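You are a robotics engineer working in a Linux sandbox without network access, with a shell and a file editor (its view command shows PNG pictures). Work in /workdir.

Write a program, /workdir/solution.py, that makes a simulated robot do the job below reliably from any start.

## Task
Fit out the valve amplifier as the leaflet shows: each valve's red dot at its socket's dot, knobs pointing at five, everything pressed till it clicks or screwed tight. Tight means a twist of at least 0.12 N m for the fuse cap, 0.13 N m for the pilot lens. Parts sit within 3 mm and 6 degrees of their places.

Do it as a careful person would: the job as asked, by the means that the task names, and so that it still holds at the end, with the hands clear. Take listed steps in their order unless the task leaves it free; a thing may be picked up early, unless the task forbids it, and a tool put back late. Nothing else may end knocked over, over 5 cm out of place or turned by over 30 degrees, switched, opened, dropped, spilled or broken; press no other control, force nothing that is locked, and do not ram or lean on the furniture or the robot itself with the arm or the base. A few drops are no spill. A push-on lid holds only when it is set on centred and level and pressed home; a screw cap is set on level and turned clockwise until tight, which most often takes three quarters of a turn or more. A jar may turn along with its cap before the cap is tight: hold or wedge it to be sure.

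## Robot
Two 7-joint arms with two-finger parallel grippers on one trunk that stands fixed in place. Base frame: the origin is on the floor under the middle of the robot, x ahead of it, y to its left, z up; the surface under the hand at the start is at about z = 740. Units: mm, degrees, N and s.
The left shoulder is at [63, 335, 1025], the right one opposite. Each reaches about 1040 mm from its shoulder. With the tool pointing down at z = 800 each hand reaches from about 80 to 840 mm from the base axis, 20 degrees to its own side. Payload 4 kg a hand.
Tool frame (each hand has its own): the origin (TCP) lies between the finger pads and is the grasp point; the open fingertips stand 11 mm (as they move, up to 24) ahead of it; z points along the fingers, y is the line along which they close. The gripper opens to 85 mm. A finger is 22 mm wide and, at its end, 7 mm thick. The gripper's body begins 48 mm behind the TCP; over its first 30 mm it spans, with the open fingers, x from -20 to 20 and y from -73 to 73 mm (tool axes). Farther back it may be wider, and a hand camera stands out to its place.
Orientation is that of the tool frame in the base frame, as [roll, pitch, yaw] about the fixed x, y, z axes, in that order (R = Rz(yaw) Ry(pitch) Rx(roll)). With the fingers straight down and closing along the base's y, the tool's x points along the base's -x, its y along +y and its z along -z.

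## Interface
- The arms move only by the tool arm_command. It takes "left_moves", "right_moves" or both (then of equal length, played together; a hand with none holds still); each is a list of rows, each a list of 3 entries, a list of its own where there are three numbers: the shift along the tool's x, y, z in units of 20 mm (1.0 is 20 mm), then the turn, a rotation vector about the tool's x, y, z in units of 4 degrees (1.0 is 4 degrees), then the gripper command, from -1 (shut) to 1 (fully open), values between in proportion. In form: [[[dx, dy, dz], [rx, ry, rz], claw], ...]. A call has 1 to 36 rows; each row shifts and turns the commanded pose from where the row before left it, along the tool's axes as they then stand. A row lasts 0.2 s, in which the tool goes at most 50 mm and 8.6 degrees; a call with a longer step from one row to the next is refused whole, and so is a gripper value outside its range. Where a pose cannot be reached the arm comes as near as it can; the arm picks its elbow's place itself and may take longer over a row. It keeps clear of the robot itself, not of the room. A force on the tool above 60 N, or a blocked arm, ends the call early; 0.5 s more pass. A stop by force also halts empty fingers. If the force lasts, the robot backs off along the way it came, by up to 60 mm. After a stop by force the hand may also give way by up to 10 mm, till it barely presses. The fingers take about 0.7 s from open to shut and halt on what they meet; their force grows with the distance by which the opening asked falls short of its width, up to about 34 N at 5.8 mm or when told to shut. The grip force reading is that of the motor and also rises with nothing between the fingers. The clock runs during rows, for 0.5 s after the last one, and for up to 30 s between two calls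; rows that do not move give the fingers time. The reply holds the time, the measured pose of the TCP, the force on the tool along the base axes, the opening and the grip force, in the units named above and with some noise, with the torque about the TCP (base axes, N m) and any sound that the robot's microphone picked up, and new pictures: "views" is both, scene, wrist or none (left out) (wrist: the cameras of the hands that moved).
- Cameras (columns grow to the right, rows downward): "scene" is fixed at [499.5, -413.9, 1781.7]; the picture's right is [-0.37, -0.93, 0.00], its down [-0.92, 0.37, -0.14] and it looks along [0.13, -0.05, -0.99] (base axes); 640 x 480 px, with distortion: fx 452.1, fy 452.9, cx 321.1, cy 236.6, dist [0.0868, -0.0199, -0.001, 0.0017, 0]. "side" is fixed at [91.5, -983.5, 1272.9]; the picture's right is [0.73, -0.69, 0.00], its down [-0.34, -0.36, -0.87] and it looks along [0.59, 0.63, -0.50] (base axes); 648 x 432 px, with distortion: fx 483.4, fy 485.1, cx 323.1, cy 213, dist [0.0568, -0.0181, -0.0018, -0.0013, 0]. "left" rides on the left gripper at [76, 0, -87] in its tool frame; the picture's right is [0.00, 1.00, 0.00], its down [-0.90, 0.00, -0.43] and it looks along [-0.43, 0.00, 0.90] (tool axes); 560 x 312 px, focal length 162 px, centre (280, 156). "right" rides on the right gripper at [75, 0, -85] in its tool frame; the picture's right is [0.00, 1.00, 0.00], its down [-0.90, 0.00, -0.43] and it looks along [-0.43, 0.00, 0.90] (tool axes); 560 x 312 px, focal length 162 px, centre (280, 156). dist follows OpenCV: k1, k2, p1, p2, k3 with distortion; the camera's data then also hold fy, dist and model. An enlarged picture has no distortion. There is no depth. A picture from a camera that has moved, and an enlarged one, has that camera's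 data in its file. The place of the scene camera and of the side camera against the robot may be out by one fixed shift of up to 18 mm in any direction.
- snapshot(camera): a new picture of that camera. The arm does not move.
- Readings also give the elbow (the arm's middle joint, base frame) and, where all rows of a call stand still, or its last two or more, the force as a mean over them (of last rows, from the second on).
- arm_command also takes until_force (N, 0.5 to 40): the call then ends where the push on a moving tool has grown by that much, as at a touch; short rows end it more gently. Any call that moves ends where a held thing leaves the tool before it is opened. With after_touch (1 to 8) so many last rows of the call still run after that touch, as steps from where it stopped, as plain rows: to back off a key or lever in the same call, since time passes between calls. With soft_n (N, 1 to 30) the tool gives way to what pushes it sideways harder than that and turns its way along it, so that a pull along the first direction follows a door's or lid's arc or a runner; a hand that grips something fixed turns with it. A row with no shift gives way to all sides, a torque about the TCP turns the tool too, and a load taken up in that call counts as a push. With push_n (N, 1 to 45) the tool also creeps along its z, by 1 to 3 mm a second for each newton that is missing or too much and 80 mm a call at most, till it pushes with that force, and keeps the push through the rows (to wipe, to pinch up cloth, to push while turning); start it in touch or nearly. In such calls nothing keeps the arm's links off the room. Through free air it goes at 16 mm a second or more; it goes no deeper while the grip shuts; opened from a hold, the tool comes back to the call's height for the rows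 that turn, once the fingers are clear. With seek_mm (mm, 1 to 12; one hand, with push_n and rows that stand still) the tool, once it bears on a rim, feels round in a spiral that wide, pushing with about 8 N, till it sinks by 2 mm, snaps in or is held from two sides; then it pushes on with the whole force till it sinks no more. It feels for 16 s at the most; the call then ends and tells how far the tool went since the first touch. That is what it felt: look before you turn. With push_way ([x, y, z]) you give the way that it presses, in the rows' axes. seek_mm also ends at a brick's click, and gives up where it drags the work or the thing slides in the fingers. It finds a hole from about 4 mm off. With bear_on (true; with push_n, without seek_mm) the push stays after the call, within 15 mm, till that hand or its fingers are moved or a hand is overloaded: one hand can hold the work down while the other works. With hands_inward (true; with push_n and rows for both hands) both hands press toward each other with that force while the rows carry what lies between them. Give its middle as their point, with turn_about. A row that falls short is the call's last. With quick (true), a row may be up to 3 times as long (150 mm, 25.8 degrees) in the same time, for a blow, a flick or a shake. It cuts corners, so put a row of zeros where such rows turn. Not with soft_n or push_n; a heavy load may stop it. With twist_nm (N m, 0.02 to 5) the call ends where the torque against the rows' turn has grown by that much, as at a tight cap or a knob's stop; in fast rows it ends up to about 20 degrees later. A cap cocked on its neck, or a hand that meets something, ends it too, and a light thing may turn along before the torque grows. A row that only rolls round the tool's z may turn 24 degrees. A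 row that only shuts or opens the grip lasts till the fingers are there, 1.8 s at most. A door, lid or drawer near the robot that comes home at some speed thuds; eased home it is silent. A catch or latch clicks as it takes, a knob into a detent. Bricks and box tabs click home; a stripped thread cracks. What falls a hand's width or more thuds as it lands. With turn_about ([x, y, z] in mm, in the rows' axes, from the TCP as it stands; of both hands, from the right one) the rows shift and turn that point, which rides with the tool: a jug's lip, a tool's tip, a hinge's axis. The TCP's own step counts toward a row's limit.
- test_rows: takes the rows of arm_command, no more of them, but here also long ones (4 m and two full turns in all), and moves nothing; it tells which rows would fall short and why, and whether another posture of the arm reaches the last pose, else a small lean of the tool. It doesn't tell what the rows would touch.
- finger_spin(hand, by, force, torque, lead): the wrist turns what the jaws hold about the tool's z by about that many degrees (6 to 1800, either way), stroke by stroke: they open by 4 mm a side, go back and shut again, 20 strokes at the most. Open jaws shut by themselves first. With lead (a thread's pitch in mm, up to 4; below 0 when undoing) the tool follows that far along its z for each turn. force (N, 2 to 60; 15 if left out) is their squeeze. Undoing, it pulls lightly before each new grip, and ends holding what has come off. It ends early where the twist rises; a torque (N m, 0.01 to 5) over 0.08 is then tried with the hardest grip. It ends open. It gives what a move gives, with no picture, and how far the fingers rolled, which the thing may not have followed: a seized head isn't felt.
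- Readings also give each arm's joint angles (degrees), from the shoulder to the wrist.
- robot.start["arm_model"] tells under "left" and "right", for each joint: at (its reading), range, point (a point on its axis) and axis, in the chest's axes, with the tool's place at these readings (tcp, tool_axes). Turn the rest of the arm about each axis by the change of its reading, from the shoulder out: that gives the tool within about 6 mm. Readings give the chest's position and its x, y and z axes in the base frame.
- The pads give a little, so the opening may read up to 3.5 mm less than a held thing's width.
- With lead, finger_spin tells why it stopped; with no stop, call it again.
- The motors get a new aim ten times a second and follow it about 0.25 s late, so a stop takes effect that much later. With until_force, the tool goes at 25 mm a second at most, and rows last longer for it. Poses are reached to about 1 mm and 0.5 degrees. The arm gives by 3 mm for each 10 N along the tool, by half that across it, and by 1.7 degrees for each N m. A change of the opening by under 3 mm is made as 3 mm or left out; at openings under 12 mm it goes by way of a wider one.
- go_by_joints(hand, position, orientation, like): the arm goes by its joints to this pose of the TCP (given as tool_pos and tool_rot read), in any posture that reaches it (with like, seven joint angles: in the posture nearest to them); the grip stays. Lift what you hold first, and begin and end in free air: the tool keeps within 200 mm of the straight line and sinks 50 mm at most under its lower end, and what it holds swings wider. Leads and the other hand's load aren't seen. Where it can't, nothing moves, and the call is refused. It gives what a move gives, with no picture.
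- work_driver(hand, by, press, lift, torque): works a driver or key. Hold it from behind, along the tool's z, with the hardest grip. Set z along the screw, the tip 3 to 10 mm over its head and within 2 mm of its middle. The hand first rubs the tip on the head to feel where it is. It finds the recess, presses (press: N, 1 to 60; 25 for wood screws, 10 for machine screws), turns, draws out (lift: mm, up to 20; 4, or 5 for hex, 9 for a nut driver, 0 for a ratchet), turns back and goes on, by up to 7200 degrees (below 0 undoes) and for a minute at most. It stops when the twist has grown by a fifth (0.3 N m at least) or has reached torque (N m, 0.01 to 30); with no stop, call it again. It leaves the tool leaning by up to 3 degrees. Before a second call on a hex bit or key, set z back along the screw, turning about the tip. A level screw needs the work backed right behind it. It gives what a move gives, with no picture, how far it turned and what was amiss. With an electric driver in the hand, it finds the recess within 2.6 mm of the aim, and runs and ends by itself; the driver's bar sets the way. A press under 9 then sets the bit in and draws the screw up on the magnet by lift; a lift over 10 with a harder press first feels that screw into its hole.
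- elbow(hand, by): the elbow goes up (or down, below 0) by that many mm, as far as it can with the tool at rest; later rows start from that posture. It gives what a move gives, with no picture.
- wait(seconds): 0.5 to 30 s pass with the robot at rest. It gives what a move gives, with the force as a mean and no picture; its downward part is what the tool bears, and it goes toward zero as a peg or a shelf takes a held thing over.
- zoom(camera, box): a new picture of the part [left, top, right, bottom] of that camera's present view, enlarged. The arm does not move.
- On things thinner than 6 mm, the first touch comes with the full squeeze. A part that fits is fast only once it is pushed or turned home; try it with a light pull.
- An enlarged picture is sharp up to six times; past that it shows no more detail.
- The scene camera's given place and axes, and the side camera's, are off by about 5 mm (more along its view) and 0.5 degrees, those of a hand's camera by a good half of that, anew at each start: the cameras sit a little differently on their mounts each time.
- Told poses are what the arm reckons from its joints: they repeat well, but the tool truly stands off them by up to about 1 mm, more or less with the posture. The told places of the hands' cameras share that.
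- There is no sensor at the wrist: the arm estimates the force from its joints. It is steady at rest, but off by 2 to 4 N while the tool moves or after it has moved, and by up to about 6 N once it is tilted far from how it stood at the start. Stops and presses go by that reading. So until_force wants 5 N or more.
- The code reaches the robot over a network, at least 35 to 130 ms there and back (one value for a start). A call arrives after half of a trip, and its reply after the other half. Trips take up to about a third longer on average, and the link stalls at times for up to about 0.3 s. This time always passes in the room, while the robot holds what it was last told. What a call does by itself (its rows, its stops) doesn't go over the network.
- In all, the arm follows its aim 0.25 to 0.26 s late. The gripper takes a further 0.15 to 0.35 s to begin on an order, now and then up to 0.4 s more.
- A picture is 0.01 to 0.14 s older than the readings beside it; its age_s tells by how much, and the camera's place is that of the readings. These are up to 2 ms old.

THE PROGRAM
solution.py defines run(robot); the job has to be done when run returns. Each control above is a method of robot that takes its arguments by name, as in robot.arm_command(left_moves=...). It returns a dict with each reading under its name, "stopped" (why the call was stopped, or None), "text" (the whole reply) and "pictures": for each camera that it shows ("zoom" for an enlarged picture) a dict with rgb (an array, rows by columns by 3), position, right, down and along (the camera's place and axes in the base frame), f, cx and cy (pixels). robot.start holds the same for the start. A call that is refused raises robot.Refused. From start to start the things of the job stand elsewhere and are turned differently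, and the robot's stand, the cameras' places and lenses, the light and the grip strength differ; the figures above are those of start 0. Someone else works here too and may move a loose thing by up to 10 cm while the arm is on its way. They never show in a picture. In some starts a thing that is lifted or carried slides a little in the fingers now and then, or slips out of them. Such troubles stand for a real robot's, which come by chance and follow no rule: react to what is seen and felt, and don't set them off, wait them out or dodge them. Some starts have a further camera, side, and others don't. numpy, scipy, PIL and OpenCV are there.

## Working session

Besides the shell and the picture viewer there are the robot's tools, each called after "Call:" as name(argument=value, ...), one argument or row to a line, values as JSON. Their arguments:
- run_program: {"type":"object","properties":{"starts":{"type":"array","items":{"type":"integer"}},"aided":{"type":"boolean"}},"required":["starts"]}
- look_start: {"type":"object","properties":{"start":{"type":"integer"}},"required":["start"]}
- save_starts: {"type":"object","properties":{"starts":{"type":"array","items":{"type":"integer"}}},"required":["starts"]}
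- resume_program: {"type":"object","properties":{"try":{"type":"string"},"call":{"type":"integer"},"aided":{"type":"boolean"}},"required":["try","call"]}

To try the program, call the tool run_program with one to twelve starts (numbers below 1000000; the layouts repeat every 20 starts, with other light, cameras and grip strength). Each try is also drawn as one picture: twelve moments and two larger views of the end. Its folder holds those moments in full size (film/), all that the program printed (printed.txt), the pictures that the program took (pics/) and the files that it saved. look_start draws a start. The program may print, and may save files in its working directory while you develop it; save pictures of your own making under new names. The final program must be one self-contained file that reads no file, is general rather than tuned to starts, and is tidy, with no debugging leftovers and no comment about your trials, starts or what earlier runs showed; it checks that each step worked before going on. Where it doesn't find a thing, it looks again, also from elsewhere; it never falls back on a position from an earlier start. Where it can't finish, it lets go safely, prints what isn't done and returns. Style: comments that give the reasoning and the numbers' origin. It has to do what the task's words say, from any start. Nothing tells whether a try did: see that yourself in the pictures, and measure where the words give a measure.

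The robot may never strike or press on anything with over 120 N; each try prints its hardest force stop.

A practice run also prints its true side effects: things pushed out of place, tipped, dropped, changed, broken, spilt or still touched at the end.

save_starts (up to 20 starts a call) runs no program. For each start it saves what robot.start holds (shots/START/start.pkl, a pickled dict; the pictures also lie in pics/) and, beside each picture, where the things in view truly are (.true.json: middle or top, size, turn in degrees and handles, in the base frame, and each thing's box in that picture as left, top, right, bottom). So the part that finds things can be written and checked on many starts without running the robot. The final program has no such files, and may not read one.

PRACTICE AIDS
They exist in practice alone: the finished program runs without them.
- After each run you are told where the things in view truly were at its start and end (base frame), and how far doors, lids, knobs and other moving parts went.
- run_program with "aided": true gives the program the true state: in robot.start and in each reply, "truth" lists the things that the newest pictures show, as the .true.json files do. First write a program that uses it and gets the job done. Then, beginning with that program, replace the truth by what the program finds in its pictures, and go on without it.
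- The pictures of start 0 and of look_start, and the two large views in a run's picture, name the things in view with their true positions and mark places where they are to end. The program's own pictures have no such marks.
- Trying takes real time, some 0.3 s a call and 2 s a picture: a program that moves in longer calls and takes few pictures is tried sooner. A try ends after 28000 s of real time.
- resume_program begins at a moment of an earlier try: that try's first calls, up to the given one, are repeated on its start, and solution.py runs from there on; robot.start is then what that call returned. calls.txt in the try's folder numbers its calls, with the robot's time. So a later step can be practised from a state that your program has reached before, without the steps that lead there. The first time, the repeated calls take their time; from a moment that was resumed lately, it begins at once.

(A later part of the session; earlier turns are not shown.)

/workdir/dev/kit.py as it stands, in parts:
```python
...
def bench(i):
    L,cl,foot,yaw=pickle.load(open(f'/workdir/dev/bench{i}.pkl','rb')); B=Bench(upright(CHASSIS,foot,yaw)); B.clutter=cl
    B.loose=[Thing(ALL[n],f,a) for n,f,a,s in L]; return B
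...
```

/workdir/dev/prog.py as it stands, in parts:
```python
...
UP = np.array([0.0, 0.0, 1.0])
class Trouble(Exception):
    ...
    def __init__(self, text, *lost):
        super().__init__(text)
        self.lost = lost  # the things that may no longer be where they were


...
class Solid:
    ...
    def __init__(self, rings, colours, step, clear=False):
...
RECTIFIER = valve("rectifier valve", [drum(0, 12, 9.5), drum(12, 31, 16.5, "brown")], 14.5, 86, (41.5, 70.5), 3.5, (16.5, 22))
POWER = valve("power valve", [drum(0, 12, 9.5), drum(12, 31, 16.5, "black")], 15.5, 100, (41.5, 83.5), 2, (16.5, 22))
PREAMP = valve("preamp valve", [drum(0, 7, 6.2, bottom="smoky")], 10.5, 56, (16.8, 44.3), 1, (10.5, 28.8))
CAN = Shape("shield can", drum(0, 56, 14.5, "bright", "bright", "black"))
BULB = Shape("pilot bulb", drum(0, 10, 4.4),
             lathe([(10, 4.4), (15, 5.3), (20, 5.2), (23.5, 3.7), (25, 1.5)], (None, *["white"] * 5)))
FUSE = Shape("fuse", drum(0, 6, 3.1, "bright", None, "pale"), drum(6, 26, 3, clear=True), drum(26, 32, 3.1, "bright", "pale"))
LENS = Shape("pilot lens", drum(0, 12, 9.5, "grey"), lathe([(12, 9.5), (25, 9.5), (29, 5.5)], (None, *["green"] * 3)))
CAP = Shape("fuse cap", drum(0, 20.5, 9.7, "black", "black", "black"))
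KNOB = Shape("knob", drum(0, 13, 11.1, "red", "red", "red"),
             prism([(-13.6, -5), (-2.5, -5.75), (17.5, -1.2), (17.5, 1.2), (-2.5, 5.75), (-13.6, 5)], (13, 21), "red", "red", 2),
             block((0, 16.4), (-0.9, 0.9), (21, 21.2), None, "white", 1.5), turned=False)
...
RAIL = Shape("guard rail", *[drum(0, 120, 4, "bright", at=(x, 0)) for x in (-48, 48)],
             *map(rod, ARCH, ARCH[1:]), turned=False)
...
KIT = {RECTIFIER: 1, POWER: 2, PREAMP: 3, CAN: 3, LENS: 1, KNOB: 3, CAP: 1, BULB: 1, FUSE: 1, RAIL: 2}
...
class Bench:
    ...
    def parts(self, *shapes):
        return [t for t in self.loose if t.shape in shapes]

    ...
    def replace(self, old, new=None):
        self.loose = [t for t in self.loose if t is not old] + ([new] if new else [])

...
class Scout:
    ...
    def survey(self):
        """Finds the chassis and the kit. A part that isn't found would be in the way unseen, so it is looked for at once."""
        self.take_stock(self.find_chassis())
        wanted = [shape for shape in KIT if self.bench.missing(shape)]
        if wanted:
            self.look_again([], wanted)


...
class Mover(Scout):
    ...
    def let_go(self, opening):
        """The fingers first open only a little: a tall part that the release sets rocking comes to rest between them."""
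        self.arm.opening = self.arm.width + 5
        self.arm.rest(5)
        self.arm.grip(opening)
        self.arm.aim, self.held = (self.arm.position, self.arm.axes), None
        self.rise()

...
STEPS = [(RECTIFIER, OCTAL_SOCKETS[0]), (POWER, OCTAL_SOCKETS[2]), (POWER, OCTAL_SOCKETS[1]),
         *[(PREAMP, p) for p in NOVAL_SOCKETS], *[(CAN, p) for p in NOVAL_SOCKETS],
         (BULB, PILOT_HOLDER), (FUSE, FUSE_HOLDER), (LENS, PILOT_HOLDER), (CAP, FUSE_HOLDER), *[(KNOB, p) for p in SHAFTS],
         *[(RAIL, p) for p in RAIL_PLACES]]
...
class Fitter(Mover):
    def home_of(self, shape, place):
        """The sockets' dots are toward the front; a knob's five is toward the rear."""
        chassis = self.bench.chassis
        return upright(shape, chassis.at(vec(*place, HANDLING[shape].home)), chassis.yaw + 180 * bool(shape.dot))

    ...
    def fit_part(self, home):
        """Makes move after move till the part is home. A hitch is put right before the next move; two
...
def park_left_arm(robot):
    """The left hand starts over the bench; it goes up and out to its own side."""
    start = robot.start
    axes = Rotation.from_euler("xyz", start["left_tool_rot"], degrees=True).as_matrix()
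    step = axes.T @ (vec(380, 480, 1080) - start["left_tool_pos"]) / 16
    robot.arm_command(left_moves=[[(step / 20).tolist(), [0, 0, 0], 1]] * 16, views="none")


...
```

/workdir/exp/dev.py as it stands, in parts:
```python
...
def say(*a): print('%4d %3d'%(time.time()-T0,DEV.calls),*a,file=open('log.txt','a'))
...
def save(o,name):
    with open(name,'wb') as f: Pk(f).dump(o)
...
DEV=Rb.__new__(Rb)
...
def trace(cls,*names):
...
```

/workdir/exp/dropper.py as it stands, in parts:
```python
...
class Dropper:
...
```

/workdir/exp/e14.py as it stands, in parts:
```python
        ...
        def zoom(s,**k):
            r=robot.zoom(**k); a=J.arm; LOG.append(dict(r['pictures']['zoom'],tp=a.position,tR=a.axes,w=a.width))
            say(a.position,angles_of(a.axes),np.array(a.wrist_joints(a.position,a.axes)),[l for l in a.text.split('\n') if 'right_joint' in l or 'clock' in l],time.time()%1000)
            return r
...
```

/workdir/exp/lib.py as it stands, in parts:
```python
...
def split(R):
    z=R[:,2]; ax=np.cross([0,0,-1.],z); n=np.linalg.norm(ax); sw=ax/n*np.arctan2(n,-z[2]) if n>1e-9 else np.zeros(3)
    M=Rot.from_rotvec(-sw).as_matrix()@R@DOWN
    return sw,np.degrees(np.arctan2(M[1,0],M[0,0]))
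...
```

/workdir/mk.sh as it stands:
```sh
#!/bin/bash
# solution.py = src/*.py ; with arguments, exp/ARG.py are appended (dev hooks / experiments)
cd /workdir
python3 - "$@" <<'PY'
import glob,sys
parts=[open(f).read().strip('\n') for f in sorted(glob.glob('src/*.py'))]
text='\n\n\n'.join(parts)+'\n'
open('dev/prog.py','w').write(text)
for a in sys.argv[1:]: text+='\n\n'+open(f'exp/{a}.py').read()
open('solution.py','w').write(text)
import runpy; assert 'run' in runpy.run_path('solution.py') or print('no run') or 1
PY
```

View /workdir/runs/060_start265/film.png

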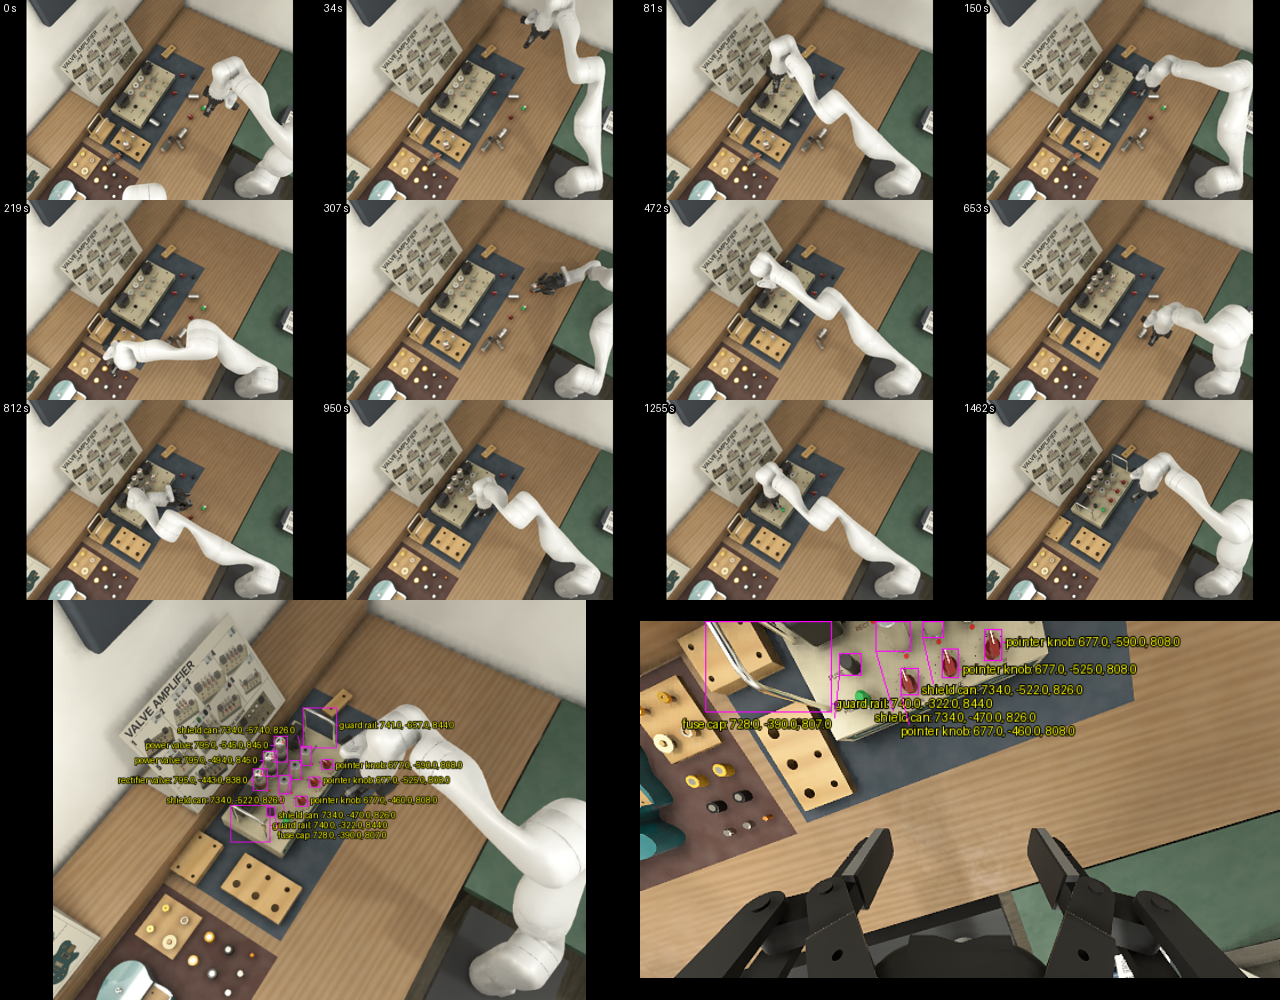

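```bash
cd /workdir; ls exp; cat exp/dev.py exp/job.py; grep -l "push_n" runs/01[0-4]*/calls.txt; grep -h "push_n" runs/01[2-4]*/calls.txt | cut -c1-260 | head -40
```

```text
ba.py
ba2.py
circ.py
dev.py
drop.py
dropper.py
e1.py
e10.py
e11.py
e12.py
e13.py
e14.py
e15.py
e16.py
e2.py
e20.py
e21.py
e22.py
e23.py
e3.py
e4.py
e5.py
e50.py
e6.py
e60.py
e61.py
e7.py
e70.py
e8.py
e9.py
he0.npy
job.py
lib.py
m1.py
rec.py
import pickle,time,os,sys,traceback,io
np.set_printoptions(precision=1,suppress=True,linewidth=220)
T0=time.time(); LIMIT=2700
def say(*a): print('%4d %3d'%(time.time()-T0,DEV.calls),*a,file=open('log.txt','a'))
SHAPES={v.name:v for v in list(globals().values()) if isinstance(v,Shape)}
class Pk(pickle.Pickler):
    def persistent_id(s,o):
        if isinstance(o,Shape) and SHAPES.get(o.name) is o: return o.name
        if o is Hold: return '#Hold'
        if isinstance(o,Rb): return '#robot'
        if isinstance(o,Relief): return '#none'
    def reducer_override(s,o):
        if type(o).__module__==Thing.__module__ and not isinstance(o,(type,tuple)) and hasattr(o,'__dict__') and not callable(o):
            d=dict(o.__dict__)
            if isinstance(o,Picture): d['layers']=None; d.pop('tone',None)
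            if 'reliefs' in d: d['reliefs']={}
            return (eval,('__import__("builtins").DEVNEW("%s")'%type(o).__name__,),d)
        return NotImplemented
class Un(pickle.Unpickler):
    def persistent_load(s,k): return DEV if k=='#robot' else Hold if k=='#Hold' else None if k=='#none' else SHAPES[k]
import builtins; builtins.DEVNEW=lambda n:object.__new__(globals()[n])
def save(o,name):
    with open(name,'wb') as f: Pk(f).dump(o)
def restore(name): return Un(open(name,'rb')).load()
class Rb:
    calls=0; truth=[]; known=[]; pics=0; verbose=False
    def __init__(s,robot): s.robot=robot; s.start=robot.start
    def __getattr__(s,n):
        f=getattr(s.robot,n)
        if not callable(f) or isinstance(f,type): return f
        def g(**k):
            if time.time()-T0>LIMIT: raise TimeoutError
            r=f(**k); s.calls+=1
            if r.get('truth'):
                s.truth=r['truth']
                for x in s.truth:
                    m=[o for o in s.known if o['name']==x['name'] and np.linalg.norm(vec(*o['centre'])-x['centre'])<18]
                    if m:
                        o=m[0]
                        if np.linalg.norm(vec(*o['centre'])-x['centre'])>1.5 or abs(o['tilt']-x['tilt'])>=3 or (x['tilt']<45 and x['name'][-4:] in('alve','knob','rail') and abs(wrap(o['yaw']-x['yaw']))>=3):
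                            say('MOVED',x['name'],o['centre'],o['yaw'],o['tilt'],'->',x['centre'],x['yaw'],x['tilt']); o.update(x)
                    else: s.known.append(dict(x))
            if 'right_tool_pos' in r:
                print(s.calls,n,*r['right_tool_pos'],*angles_of(Rotation.from_euler('xyz',r['right_tool_rot'],degrees=True).as_matrix()).round(1),*r['right_elbow'],*r['right_joint angles'],file=open('elbow.txt','a'))
                extra=[l for l in r['text'].split('\n') if not l.startswith(('left_','right_','clock','chest','right joints allow','left joints allow','truth'))]
                opts={a:b for a,b in k.items() if a not in('right_moves','left_moves','views','push_way','like')}
                if s.verbose or opts or r['stopped'] or 'heard' in r['text']:
                    say('     ',n[:6],opts,np.array(r['right_tool_pos']),'F',np.array(r['right_force']),'w',r['right_width'],[e[:110] for e in extra if e])
            return r
        return g
DEV=Rb.__new__(Rb)
def desc(t):
    if t is None: return None
    s='%s %s %s s%.2f'%(t.shape.name,t.middle,'yaw%.1f'%t.yaw if t.standing else 'L%.0f'%azimuth_of(t.axes[:,2]),t.score)
    T=[x for x in DEV.truth if np.linalg.norm(vec(*x['centre'])-t.middle)<25 and x['name'][-4:]==t.shape.name[-4:]]
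    return s+''.join(' [T %s %s y%s t%s]'%('',(vec(*x['centre'])-t.middle),x['yaw'],x['tilt']) for x in T)
def show(x):
    if isinstance(x,Thing): return desc(x)
    if isinstance(x,Picture): return 'pic'
    if isinstance(x,Shape): return x.name
    if isinstance(x,(list,tuple)): return '('+', '.join(str(show(y)) for y in x[:8])+')'
    if isinstance(x,np.ndarray) and x.shape==(3,3): return 'A%s'%angles_of(x)
    if isinstance(x,np.ndarray) and x.size>12: return 'arr'
    if isinstance(x,float): return '%.2f'%x
    return x
def trace(cls,*names):
    for n in names:
        def mk(f,n):
            def g(self,*a,**k):
                say('>',n,*map(show,a))
                try: r=f(self,*a,**k)
                except Trouble as e: say('!',n,e); raise
                if r is not None: say('<',n,show(r))
                return r
            return g
        if hasattr(cls,n): setattr(cls,n,mk(getattr(cls,n),n))
def park(robot):
    s=robot.start; R=Rotation.from_euler('xyz',s['left_tool_rot'],degrees=True).as_matrix()
    robot.arm_command(left_moves=[[list(map(float,R.T@(vec(380,480,1080)-s['left_tool_pos'])/16/20)),[0,0,0],1]]*16,views='none')
trace(Scout,'examine','look_again'); trace(Mover,'grasp','put_down','nudge','restage'); trace(Fitter,'install','inspect','recover','make_room','fit_part')
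_fp=Fitter.fit_part
def fit_part(s,h): _fp(s,h); save(s,'ck_%d.pkl'%DEV.calls)
Fitter.fit_part=fit_part
_ts=Scout.take_stock
def take_stock(s,*a):
    _ts(s,*a); say('STOCK missing',{k.name:s.bench.missing(k) for k in {**HOLDERS,**KIT} if s.bench.missing(k)}); save(s,'ck_%d.pkl'%DEV.calls)
Scout.take_stock=take_stock
def spy(s):
    if not DEV.truth or not s.held: return
    DEV.snapshot(camera='right'); c=s.carried(); T=[x for x in DEV.truth if x['name'][-4:]==c.shape.name[-4:] and np.linalg.norm(vec(*x['centre'])-c.middle)<40]
    say('INHAND',c.shape.name,'A',angles_of(s.arm.axes),'w',s.arm.width,[(vec(*x['centre'])-c.middle,x['yaw'],x['tilt']) for x in T],'yaw %.0f'%c.yaw)
    DEV.known[:]=[o for o in DEV.known if np.linalg.norm(vec(*o['centre'])-c.middle)>40 or o['name'][-4:]!=c.shape.name[-4:]]
_tv=Scout.travel
def travel(s,*a): _tv(s,*a); spy(s)
Scout.travel=travel
_run=run
def run(robot):
    DEV.__init__(robot); r=open('/workdir/dev/resume.txt').read().split(); DEV.verbose='v' in r
    try:
        if robot.start['clock']>0:
            J=restore('/workdir/runs/%s/ck_%s.pkl'%tuple(r[:2])); J=J[0] if isinstance(J,tuple) else J; DEV.calls=int(r[1]); J.__class__=Fitter; J.arm.clicked=False
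            for s in STEPS[len(J.bench.fitted):]: J.fit_part(J.home_of(*s))
        else: _run(DEV)
    except Exception: say('CRASH',traceback.format_exc()[-900:]); print('CRASH')
```

```bash
cd /workdir; tail -45 runs/060_start259/log.txt | cut -c1-170; ls runs/060_start259/*.pkl; ls pics | head
```

```text
 722 579       arm_co {'until_force': 8} [ 674.8 -524.4  852.9] F [ 1.3  1.4 -1.3] w 12.0 []
 724 580       arm_co {'until_force': 6.0} [ 675.2 -524.8  838.2] F [1.5 0.9 0.3] w 12.0 ['stopped in row 12 (right hand): the force on the tool changed by as much as was
 726 581       arm_co {'push_n': 18, 'soft_n': 2} [ 674.5 -524.6  837. ] F [ 0.2  1.4 17.6] w 12.0 ['heard: snap']
 729 585 > inspect knob [ 675.3 -524.3  808.3] yaw0.0 s0.00
 729 587 < inspect knob [ 675.3 -524.1  808.3] yaw0.4 s0.00
 729 587 < install True
 729 587 > fit_part knob [ 675.3 -589.3  808.3] yaw0.0 s0.00
 730 587 > install knob [ 435.  -656.5  750.8] yaw-167.0 s1.72 ([ 0.   0.  38.8], A[0. 0. 0.], 12, 32.00) knob [ 675.3 -589.3  808.3] yaw0.0 s0.00
 730 587 > grasp knob [ 435.  -656.5  750.8] yaw-167.0 s1.72 ([ 0.   0.  38.8], A[0. 0. 0.], 12, 32.00)
 733 592       arm_co {'until_force': 8} [ 435.3 -656.5  778.7] F [ 1.9  0.8 -1. ] w 31.9 []
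 736 595       arm_co {'until_force': 8} [ 675.1 -589.1  852.7] F [ 2.5  1.4 -1.3] w 12.0 []
 737 596       arm_co {'until_force': 6.0} [ 675.2 -589.3  847.6] F [ 0.   1.8 -1.1] w 12.0 ['stopped in row 6 (right hand): the force on the tool changed by as much as w
 739 597       arm_co {'push_n': 8, 'seek_mm': 2} [ 675.5 -589.4  837.8] F [0.6 0.6 1.1] w 12.0 ['the right tool went since the first touch: [0.0, -0.1, -9.5]', 'stopped 
 742 599       arm_co {'push_n': 18, 'soft_n': 2} [ 674.2 -589.4  835.8] F [ 0.4  0.3 16.5] w 12.0 ['heard: snap']
 745 603 > inspect knob [ 675.3 -589.3  808.3] yaw0.0 s0.00
 746 605 < inspect knob [ 675.3 -589.1  808.3] yaw-0.3 s0.00
 746 605 < install True
 746 605 > fit_part guard rail [ 740.4 -656.2  844.2] yaw0.0 s0.00
 746 605 > examine guard rail [ 839.2 -177.4  814.2] yaw92.4 s1.28
 748 607 < examine guard rail [ 839.4 -178.4  814.2] yaw92.4 s1.26
 748 607 > examine guard rail [ 791.2 -179.7  814.2] yaw92.4 s1.31
 749 609 < examine guard rail [ 791.2 -179.9  814.2] yaw92.4 s1.19
 749 609 > install guard rail [ 791.2 -179.9  814.2] yaw92.4 s1.19 ([ -3.    1.3 145.1], A[ 0. 18. -8.], 9.50, 29.50) guard rail [ 740.4 -656.2  844.2] yaw0.0 s0.00
 749 609 > grasp guard rail [ 791.2 -179.9  814.2] yaw92.4 s1.19 ([ -3.    1.3 145.1], A[ 0. 18. -8.], 9.50, 29.50)
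 751 614       arm_co {'until_force': 8} [ 789.5 -182.5  889.8] F [ 1.1  0.2 -1.8] w 30.0 []
 756 620       arm_co {'until_force': 8} [ 737.2 -656.   945.2] F [ 0.2  0.7 -3. ] w 7.9 []
 758 621       arm_co {'until_force': 6.0} [ 737.8 -655.9  920. ] F [0.5 1.1 2.5] w 7.9 []
 759 622       arm_co {'until_force': 6.0} [ 737.9 -655.9  920. ] F [0.3 1.2 3.4] w 7.9 []
 761 623       arm_co {'push_n': 20, 'soft_n': 2} [ 738.  -656.   919.5] F [-2.3  2.1 19.6] w 7.9 []
 766 627 > inspect guard rail [ 740.4 -656.2  844.2] yaw0.0 s0.00
 767 629 < inspect guard rail [ 740.6 -656.2  844.2] yaw0.4 s0.00
 767 629 < install True
 767 629 > fit_part guard rail [ 740.2 -322.2  844.2] yaw0.0 s0.00
 767 629 > examine guard rail [ 839.4 -178.4  814.2] yaw92.4 s1.26
 769 632 < examine guard rail [ 856.9 -175.4  814.2] yaw92.3 s1.33
 769 632 > install guard rail [ 856.9 -175.4  814.2] yaw92.3 s1.33 ([ -1.7   3.2 144.9], A[  0.  10. -20.], 9.50, 29.50) guard rail [ 740.2 -322.2  844.2] yaw0.0 s0.00
 769 632 > grasp guard rail [ 856.9 -175.4  814.2] yaw92.3 s1.33 ([ -1.7   3.2 144.9], A[  0.  10. -20.], 9.50, 29.50)
 772 637       arm_co {'until_force': 8} [ 853.7 -177.9  889. ] F [1.5 1.5 0.7] w 29.3 []
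 777 643       arm_co {'until_force': 8} [ 737.8 -322.2  944.8] F [ 1.2  1.5 -1.8] w 7.9 []
 780 644       arm_co {'until_force': 6.0} [ 738.7 -322.5  918.6] F [ 1.6  1.5 -0.3] w 7.7 []
 781 645       arm_co {'until_force': 6.0} [ 738.7 -322.5  918.6] F [2.2 1.5 0.3] w 7.7 []
 783 646       arm_co {'push_n': 20, 'soft_n': 2} [ 738.8 -322.1  918.3] F [-0.8  1.4 20.1] w 7.7 []
 788 650 > inspect guard rail [ 740.2 -322.2  844.2] yaw0.0 s0.00
 789 652 < inspect guard rail [ 739.7 -322.2  844.2] yaw-0.0 s0.00
 789 652 < install True
runs/060_start259/ck_129.pkl
runs/060_start259/ck_146.pkl
runs/060_start259/ck_162.pkl
runs/060_start259/ck_215.pkl
runs/060_start259/ck_232.pkl
runs/060_start259/ck_250.pkl
runs/060_start259/ck_287.pkl
runs/060_start259/ck_333.pkl
runs/060_start259/ck_380.pkl
runs/060_start259/ck_433.pkl
runs/060_start259/ck_450.pkl
runs/060_start259/ck_466.pkl
runs/060_start259/ck_532.pkl
runs/060_start259/ck_555.pkl
runs/060_start259/ck_571.pkl
runs/060_start259/ck_587.pkl
runs/060_start259/ck_605.pkl
runs/060_start259/ck_629.pkl
runs/060_start259/ck_652.pkl
```

```bash
cd /workdir; grep -n "push_n': \(10\|8\)," runs/060_start259/log.txt | cut -c1-150; cat > solution.py <<'E'
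import numpy as np
from scipy.spatial.transform import Rotation
def run(robot):
    s=robot.start
    R=Rotation.from_euler('xyz',s['right_tool_rot'],degrees=True).as_matrix()
    print(s['right_tool_pos'],s['right_force'],s['right_width'])
    for f in (25,32,40):
        r=robot.arm_command(right_moves=[[[0,0,0],[0,0,0],-1]]*10,push_n=f,push_way=(R.T@[0,0,-1.]).tolist(),views='none')
        print(f,r['right_tool_pos'],r['right_force'],r['right_width'],r['stopped'],[l for l in r['text'].split('\n') if 'heard' in l])
E
```

```text
185: 509 425       arm_co {'push_n': 8, 'seek_mm': 2} [ 732.5 -573.1  853.2] F [-0.1 -0.2  0.9] w 28.3 ['the right tool went since the first touch: [0
197: 528 444       arm_co {'push_n': 10, 'soft_n': 2} [ 668.2 -395.2  831.6] F [-0.3  1.1  9.9] w 10.1 []
207: 543 460       arm_co {'push_n': 8, 'soft_n': 2} [ 727.9 -389.3  830.6] F [-0.7  1.   8.7] w 6.5 []
275: 739 597       arm_co {'push_n': 8, 'seek_mm': 2} [ 675.5 -589.4  837.8] F [0.6 0.6 1.1] w 12.0 ['the right tool went since the first touch: [0.0,
```

Call:
resume_program(
  try="060_start259",
  call=646,
)

```text
start 259: the program ran to its end; ended at 1458 s after 3 calls; force stops 0; side effects: va rail1 is still touched; picture: runs/061_start259/film.png
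truly, at the start (base frame, mm): glass fuse middle [645.0, -736.0, 760.0], turned -95.0 degrees; pilot bulb middle [769.0, -845.0, 752.0], turned -135.0 degrees; guard rail middle [791.0, -180.0, 814.0], turned 2.0 degrees; guard rail middle [839.0, -178.0, 814.0], turned 2.0 degrees; rectifier valve middle [709.0, -151.0, 791.0], turned -65.0 degrees; power valve middle [649.0, -151.0, 798.0], turned -130.0 degrees; power valve middle [505.0, -233.0, 756.0], turned -179.0 degrees; preamp valve middle [710.0, -207.0, 782.0], turned -120.0 degrees; shield can middle [430.0, -452.0, 754.0], turned -7.0 degrees; preamp valve middle [650.0, -207.0, 782.0], turned -45.0 degrees; shield can middle [472.0, -358.0, 754.0], turned 6.0 degrees; preamp valve middle [592.0, -265.0, 750.0], turned -169.0 degrees; shield can middle [542.0, -417.0, 754.0], turned 111.0 degrees; pointer knob middle [549.0, -525.0, 750.0], turned -44.0 degrees; pointer knob middle [569.0, -653.0, 750.0], turned -34.0 degrees; pointer knob middle [433.0, -658.0, 750.0], turned 103.0 degrees
truly, at the end (base frame, mm): glass fuse middle [728.0, -389.0, 798.0], turned -65.0 degrees; pilot bulb middle [679.0, -390.0, 806.0], turned -75.0 degrees; guard rail middle [741.0, -657.0, 844.0], turned -90.0 degrees; guard rail middle [740.0, -322.0, 844.0], turned -90.0 degrees; rectifier valve middle [795.0, -443.0, 838.0], turned -90.0 degrees; power valve middle [795.0, -545.0, 845.0], turned -89.0 degrees; power valve middle [795.0, -494.0, 845.0], turned -89.0 degrees; preamp valve middle [734.0, -522.0, 823.0], turned -90.0 degrees; shield can middle [734.0, -522.0, 826.0], turned 33.0 degrees; preamp valve middle [734.0, -470.0, 823.0], turned -90.0 degrees; shield can middle [734.0, -470.0, 826.0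], turned 46.0 degrees; preamp valve middle [734.0, -574.0, 823.0], turned -91.0 degrees; shield can middle [734.0, -574.0, 826.0], turned 62.0 degrees; pointer knob middle [677.0, -460.0, 808.0], turned -90.0 degrees; pointer knob middle [677.0, -525.0, 808.0], turned -90.0 degrees; pointer knob middle [677.0, -590.0, 808.0], turned -90.0 degrees
[738.7, -322.0, 918.4] [-0.8, 1.4, 20.1] 7.7
25 [738.9, -321.8, 918.3] [-2.1, 1.6, 24.5] 7.7 None []
32 [740.0, -322.1, 910.7] [-2.6, 2.1, 28.9] 7.7 None []
40 [740.2, -321.6, 867.8] [-2.5, 2.1, 31.9] 1.7 None []
```

```bash
cd /workdir; ls runs | head -20; ls runs/00[1-3]*/pics | head -60; ls pics
```

```text
002_start0
003_start0
004_start0
005_start0
006_start0
007_start0
008_start0
009_start0
010_start0
011_start0
012_start0
013_start0
014_start100
014_start101
015_start120
015_start121
015_start122
015_start123
015_start124
015_start125
runs/002_start0/pics:
000_left.json
000_left.png
000_right.json
000_right.png
000_scene.json
000_scene.png
000_side.json
000_side.png
001_zoom.json
001_zoom.png

runs/003_start0/pics:
000_left.json
000_left.png
000_right.json
000_right.png
000_scene.json
000_scene.png
000_side.json
000_side.png
001_zoom.json
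001_zoom.png
002_zoom.json
002_zoom.png
003_zoom.json
003_zoom.png
004_zoom.json
004_zoom.png
005_zoom.json
005_zoom.png
006_zoom.json
006_zoom.png
007_zoom.json
007_zoom.png
008_zoom.json
008_zoom.png
009_zoom.json
009_zoom.png
010_zoom.json
010_zoom.png
011_zoom.json
011_zoom.png
```

```bash
cd /workdir; python3 - <<'E'
from PIL import Image
import glob
fs=sorted(glob.glob('runs/00[2-5]_start0/pics/*zoom.png'))
print(len(fs))
W=6
im=Image.new('RGB',(W*240,((len(fs)+W-1)//W)*140))
for i,f in enumerate(fs):
    im.paste(Image.open(f).resize((240,140)),((i%W)*240,(i//W)*140))
im.save('v/a.png'); print([(i,f[5:8],f[-12:-9]) for i,f in enumerate(fs)])
E
```

```text
116
[(0, '002', '001'), (1, '003', '001'), (2, '003', '002'), (3, '003', '003'), (4, '003', '004'), (5, '003', '005'), (6, '003', '006'), (7, '003', '007'), (8, '003', '008'), (9, '003', '009'), (10, '003', '010'), (11, '003', '011'), (12, '004', '003'), (13, '004', '005'), (14, '004', '008'), (15, '004', '010'), (16, '004', '012'), (17, '004', '016'), (18, '004', '018'), (19, '004', '021'), (20, '004', '023'), (21, '004', '025'), (22, '004', '027'), (23, '004', '030'), (24, '004', '035'), (25, '004', '039'), (26, '004', '043'), (27, '004', '046'), (28, '004', '050'), (29, '004', '053'), (30, '004', '057'), (31, '004', '060'), (32, '005', '005'), (33, '005', '006'), (34, '005', '007'), (35, '005', '008'), (36, '005', '009'), (37, '005', '010'), (38, '005', '011'), (39, '005', '014'), (40, '005', '015'), (41, '005', '016'), (42, '005', '017'), (43, '005', '018'), (44, '005', '019'), (45, '005', '020'), (46, '005', '024'), (47, '005', '025'), (48, '005', '026'), (49, '005', '027'), (50, '005', '028'), (51, '005', '029'), (52, '005', '030'), (53, '005', '033'), (54, '005', '034'), (55, '005', '035'), (56, '005', '036'),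 (57, '005', '038'), (58, '005', '039'), (59, '005', '040'), (60, '005', '043'), (61, '005', '044'), (62, '005', '045'), (63, '005', '046'), (64, '005', '047'), (65, '005', '048'), (66, '005', '049'), (67, '005', '053'), (68, '005', '054'), (69, '005', '055'), (70, '005', '056'), (71, '005', '057'), (72, '005', '058'), (73, '005', '059'), (74, '005', '062'), (75, '005', '063'), (76, '005', '064'), (77, '005', '065'), (78, '005', '067'), (79, '005', '068'), (80, '005', '069'), (81, '005', '072'), (82, '005', '073'), (83, '005', '074'), (84, '005', '075'), (85, '005', '076'), (86, '005', '077'), (87, '005', '078'), (88, '005', '082'), (89, '005', '083'), (90, '005', '084'), (91, '005', '085'), (92, '005', '086'), (93, '005', '087'), (94, '005', '088'), (95, '005', '092'), (96, '005', '093'), (97, '005', '094'), (98, '005', '095'), (99, '005', '096'), (100, '005', '097'), (101, '005', '098'), (102, '005', '102'), (103, '005', '103'), (104, '005', '104'), (105, '005', '105'), (106, '005', '106'), (107, '005', '107'), (108, '005', '108'), (109, '005', '111'), (110, '005', '112'), (111, '005', '113'), (112, '005', '114'), (113, '005', '115'), (114, '005', '116'), (115, '005', '117')]
```

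View /workdir/v/a.png

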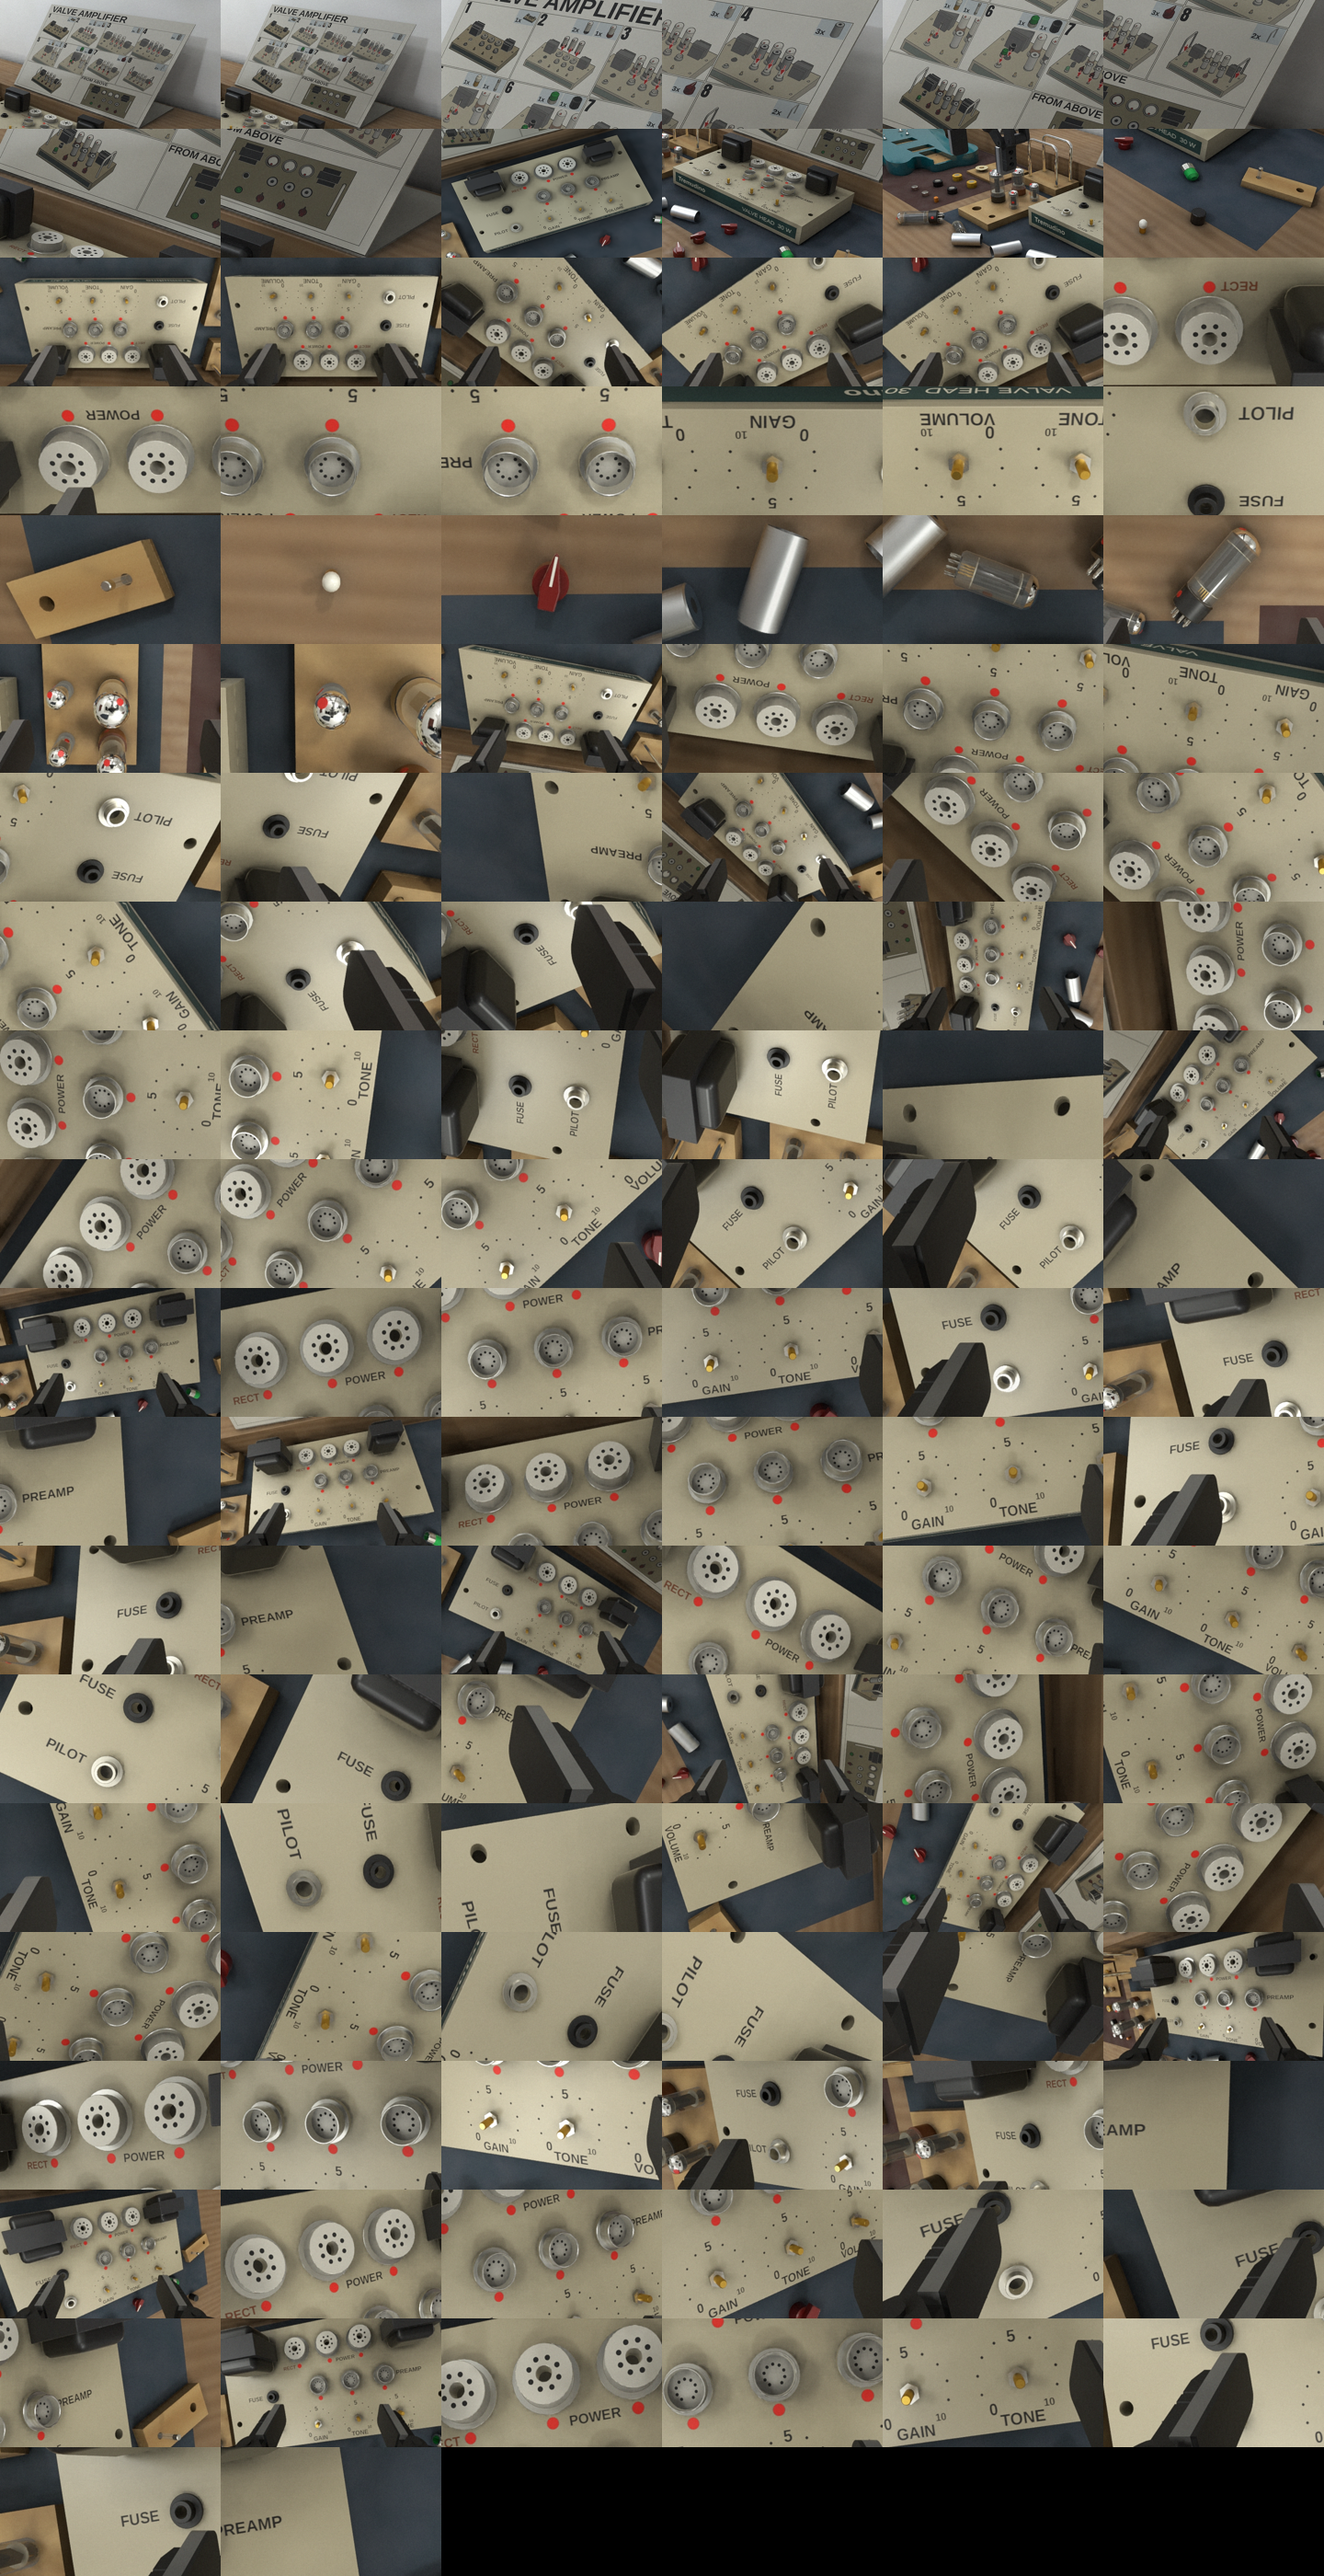

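```bash
cd /workdir; cat exp/dropper.py exp/rec.py exp/drop.py; cat rl.sh; ls runs | tail -75 | tr '\n' ' '
```

```text
# dev only: opens the fingers at a random moment of a carry
import random
class Dropper:
    armed=False; rng=random.Random(0)
_follow=Arm.follow; _travel=Scout.travel
def travel(s,position,axes):
    if s.held and Dropper.armed and Dropper.rng.random()<0.7:
        Dropper.armed=False; arm=s.arm; send=arm.send; f=Dropper.rng.random()
        def cut(rows,**o):
            del arm.send
            k=int(f*max(len(rows)-6,0)); claw=float(np.clip((arm.width+14)/42.5-1,-1,1))
            r=[[*row,-1.0 if i<k else claw] for i,row in enumerate(rows[:k+4])]
            arm.read(s.robot.arm_command(right_moves=r,views='none')); arm.aim=arm.position,arm.axes
            arm.grip(0); say('DROPPED',s.held.shape.name,'row',k,'of',len(rows),s.carried().middle)
            arm.stopped='the held thing left the tool'
        arm.send=cut
    return _travel(s,position,axes)
Scout.travel=travel
trace(Scout,'find_fallen')
def run(robot):
    DEV.__init__(robot); rng=Dropper.rng; rng.seed(int(robot.start['right_tool_pos'][0]*10)); small=rng.random()<SMALL
    try:
        park_left_arm(DEV); J=Fitter(DEV); J.take_stock(J.find_chassis())
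        for st in STEPS[9 if small else 0:-2]:
            Dropper.armed=rng.random()<(0.3 if st[0] in (RECTIFIER,POWER,PREAMP,CAN) else 0.9 if small else 0.5)
            try: J.fit_part(J.home_of(*st))
            except Trouble as e:
                say('GAVE UP',e); save(J,'ck_%d.pkl'%DEV.calls)
                if J.held: J.let_go(J.arm.width+7)
                for t in J.bench.parts(*KIT):
                    if t.upset: J.bench.replace(t); J.bench.fitted.append(t)
    except Exception: say('CRASH',traceback.format_exc()[-900:]); print('CRASH')
SMALL=0.6
def run(robot):
    DEV.__init__(robot); rng=Dropper.rng; rng.seed(int(robot.start['right_tool_pos'][0]*10)); data=[]
    try:
        park_left_arm(DEV); J=Fitter(DEV); J.take_stock(J.find_chassis())
        class Skip(Exception): pass
        _rec=J.recover
        def recover(t):
            if 'left the tool' not in str(t): return _rec(t)
            c=J.carried(); J.let_go(J.arm.width+7); DEV.wait(seconds=3); J.arm.opening=85
            pics=[J.look(c.middle,300,300*UP)]; name=c.shape.name
            def new():
                return [x for x in DEV.truth if x['name'][-4:]==name[-4:] and not any(np.linalg.norm(vec(*x['centre'])-o.middle)<6 or o.shape.name=='blob' and np.linalg.norm(vec(*x['centre'])[:2]-o.foot[:2])<4 for o in J.bench.things())]
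            T=new()
            if not T: DEV.snapshot(camera='right'); T=new()
            if not T: DEV.snapshot(camera='scene'); T=new()
            say('LANDED',name,[(x['centre'],x['yaw'],x['tilt'],x['foot_top_z']) for x in T])
            if T:
                x=T[0]; m=vec(*x['centre']); blob=Thing(Shape('blob',drum(0,x['foot_top_z'][1]-740,c.shape.size)),vec(*m[:2],740),np.eye(3))
                if m[2]>700:
                    a=max(2.4*c.shape.size,80); things=J.bench.things()
                    for o in (190*UP,vec(-140,0,150),vec(0,140,150),vec(0,-140,150)):
                        try: pics.append(J.look(m,a,o))
                        except Trouble as e: say(e)
                    J.bench.fitted.append(blob)
            save((name,T,pics,[t for t in J.bench.things() if t.shape.name!='blob' and (setattr(t,'views',[1] if t.views else []) or 1)]),'drop_%d.pkl'%DEV.calls)
            raise Skip
        J.recover=recover
        for st in STEPS:
            Dropper.armed=rng.random()<(0.45 if st[0] in (RECTIFIER,POWER,PREAMP,CAN,RAIL) else 0.85)
            try: J.fit_part(J.home_of(*st))
            except Skip: pass
            except Trouble as e: say('GAVE UP',e)
        J.arm.opening=85; save(J.sweep(),'sweep.pkl')
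    except Exception: say('CRASH',traceback.format_exc()[-900:]); print('CRASH')
Fitter.fit_part=lambda s,h:_fp(s,h)
Scout.take_stock=_ts
def look_again(s,*lost):
    pics=[s.look(t.middle,300,300*UP) for t in lost]
    for t in lost: s.bench.replace(t)
    s.take_stock(pics)
Scout.look_again=look_again
#!/bin/bash
# recovery log: rl.sh RUN [fromcall] [tocall]
awk -v a=${2:-0} -v b=${3:-99999} '$2>=a && $2<=b' runs/$1/log.txt | awk '/DROPPED/{on=1} /> fit_part/{on=0} on||/ ! |GAVE|CRASH/' | grep -v 'arm_co\|finger\|> exam\|> grasp\|inspect\|> put_down\|< install\|> recover\|MOVED\|INHAND\|> make_room\|< make_room'"${G:+\\|$G}" | sed "s/ valve//g; s/ s0.00//g; s/array//g; s/'//g; s/  */ /g; s/\[ /[/g; s/ \]/]/g; s/^ *[0-9]* //; s/the held thing left the tool/DROP/" | cut -c1-${W:-125}
040_start182 040_start183 040_start186 041_start191 041_start192 041_start196 041_start197 042_start211 042_start212 042_start213 042_start216 043_start211 044_start211 045_start211 046_start211 047_start211 047_start213 047_start216 047_start217 048_start220 048_start221 048_start222 048_start223 049_start213 050_start213 051_start213 052_start224 052_start225 052_start226 052_start227 052_start233 053_start224 054_start224 054_start225 054_start227 055_start228 055_start229 055_start230 055_start234 055_start235 056_start228 057_start236 057_start237 057_start238 057_start239 057_start240 057_start241 057_start242 057_start243 058_start244 058_start245 058_start246 058_start247 058_start248 058_start249 058_start250 058_start251 058_start252 058_start253 058_start254 058_start255 059_start254 060_start253 060_start256 060_start257 060_start258 060_start259 060_start260 060_start261 060_start262 060_start263 060_start264 060_start265 060_start266 061_start259 
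```

```bash
cd /workdir; cat > exp/rec2.py <<'E'
trace(Scout,'find_fallen')
LIMIT=3300
ODDS={RECTIFIER:0,POWER:0,PREAMP:0,CAN:0.1,BULB:0.7,FUSE:0.7,LENS:0.5,CAP:0.6,KNOB:0.25,RAIL:0}
def run(robot):
    DEV.__init__(robot); rng=Dropper.rng; rng.seed(int(robot.start['right_tool_pos'][0]*10))
    try:
        park_left_arm(DEV); J=Fitter(DEV); J.survey()
        for st in STEPS:
            Dropper.armed=rng.random()<ODDS[st[0]] or st==STEPS[-1 if robot.start['right_tool_pos'][1]%2<1 else -2]
            try: J.fit_part(J.home_of(*st))
            except Trouble as e:
                say('GAVE UP',st[0].name,e); save(J,'ck_%d.pkl'%DEV.calls)
                if J.held: J.let_go(J.arm.width+7)
                if st[0] is RAIL: break
                for t in J.bench.parts(*KIT):
                    if t.upset: J.bench.replace(t); J.bench.fitted.append(t)
    except Exception: say('CRASH',traceback.format_exc()[-900:]); print('CRASH')
E
./mk.sh dev job dropper rec2
```

```text
(no output)
```

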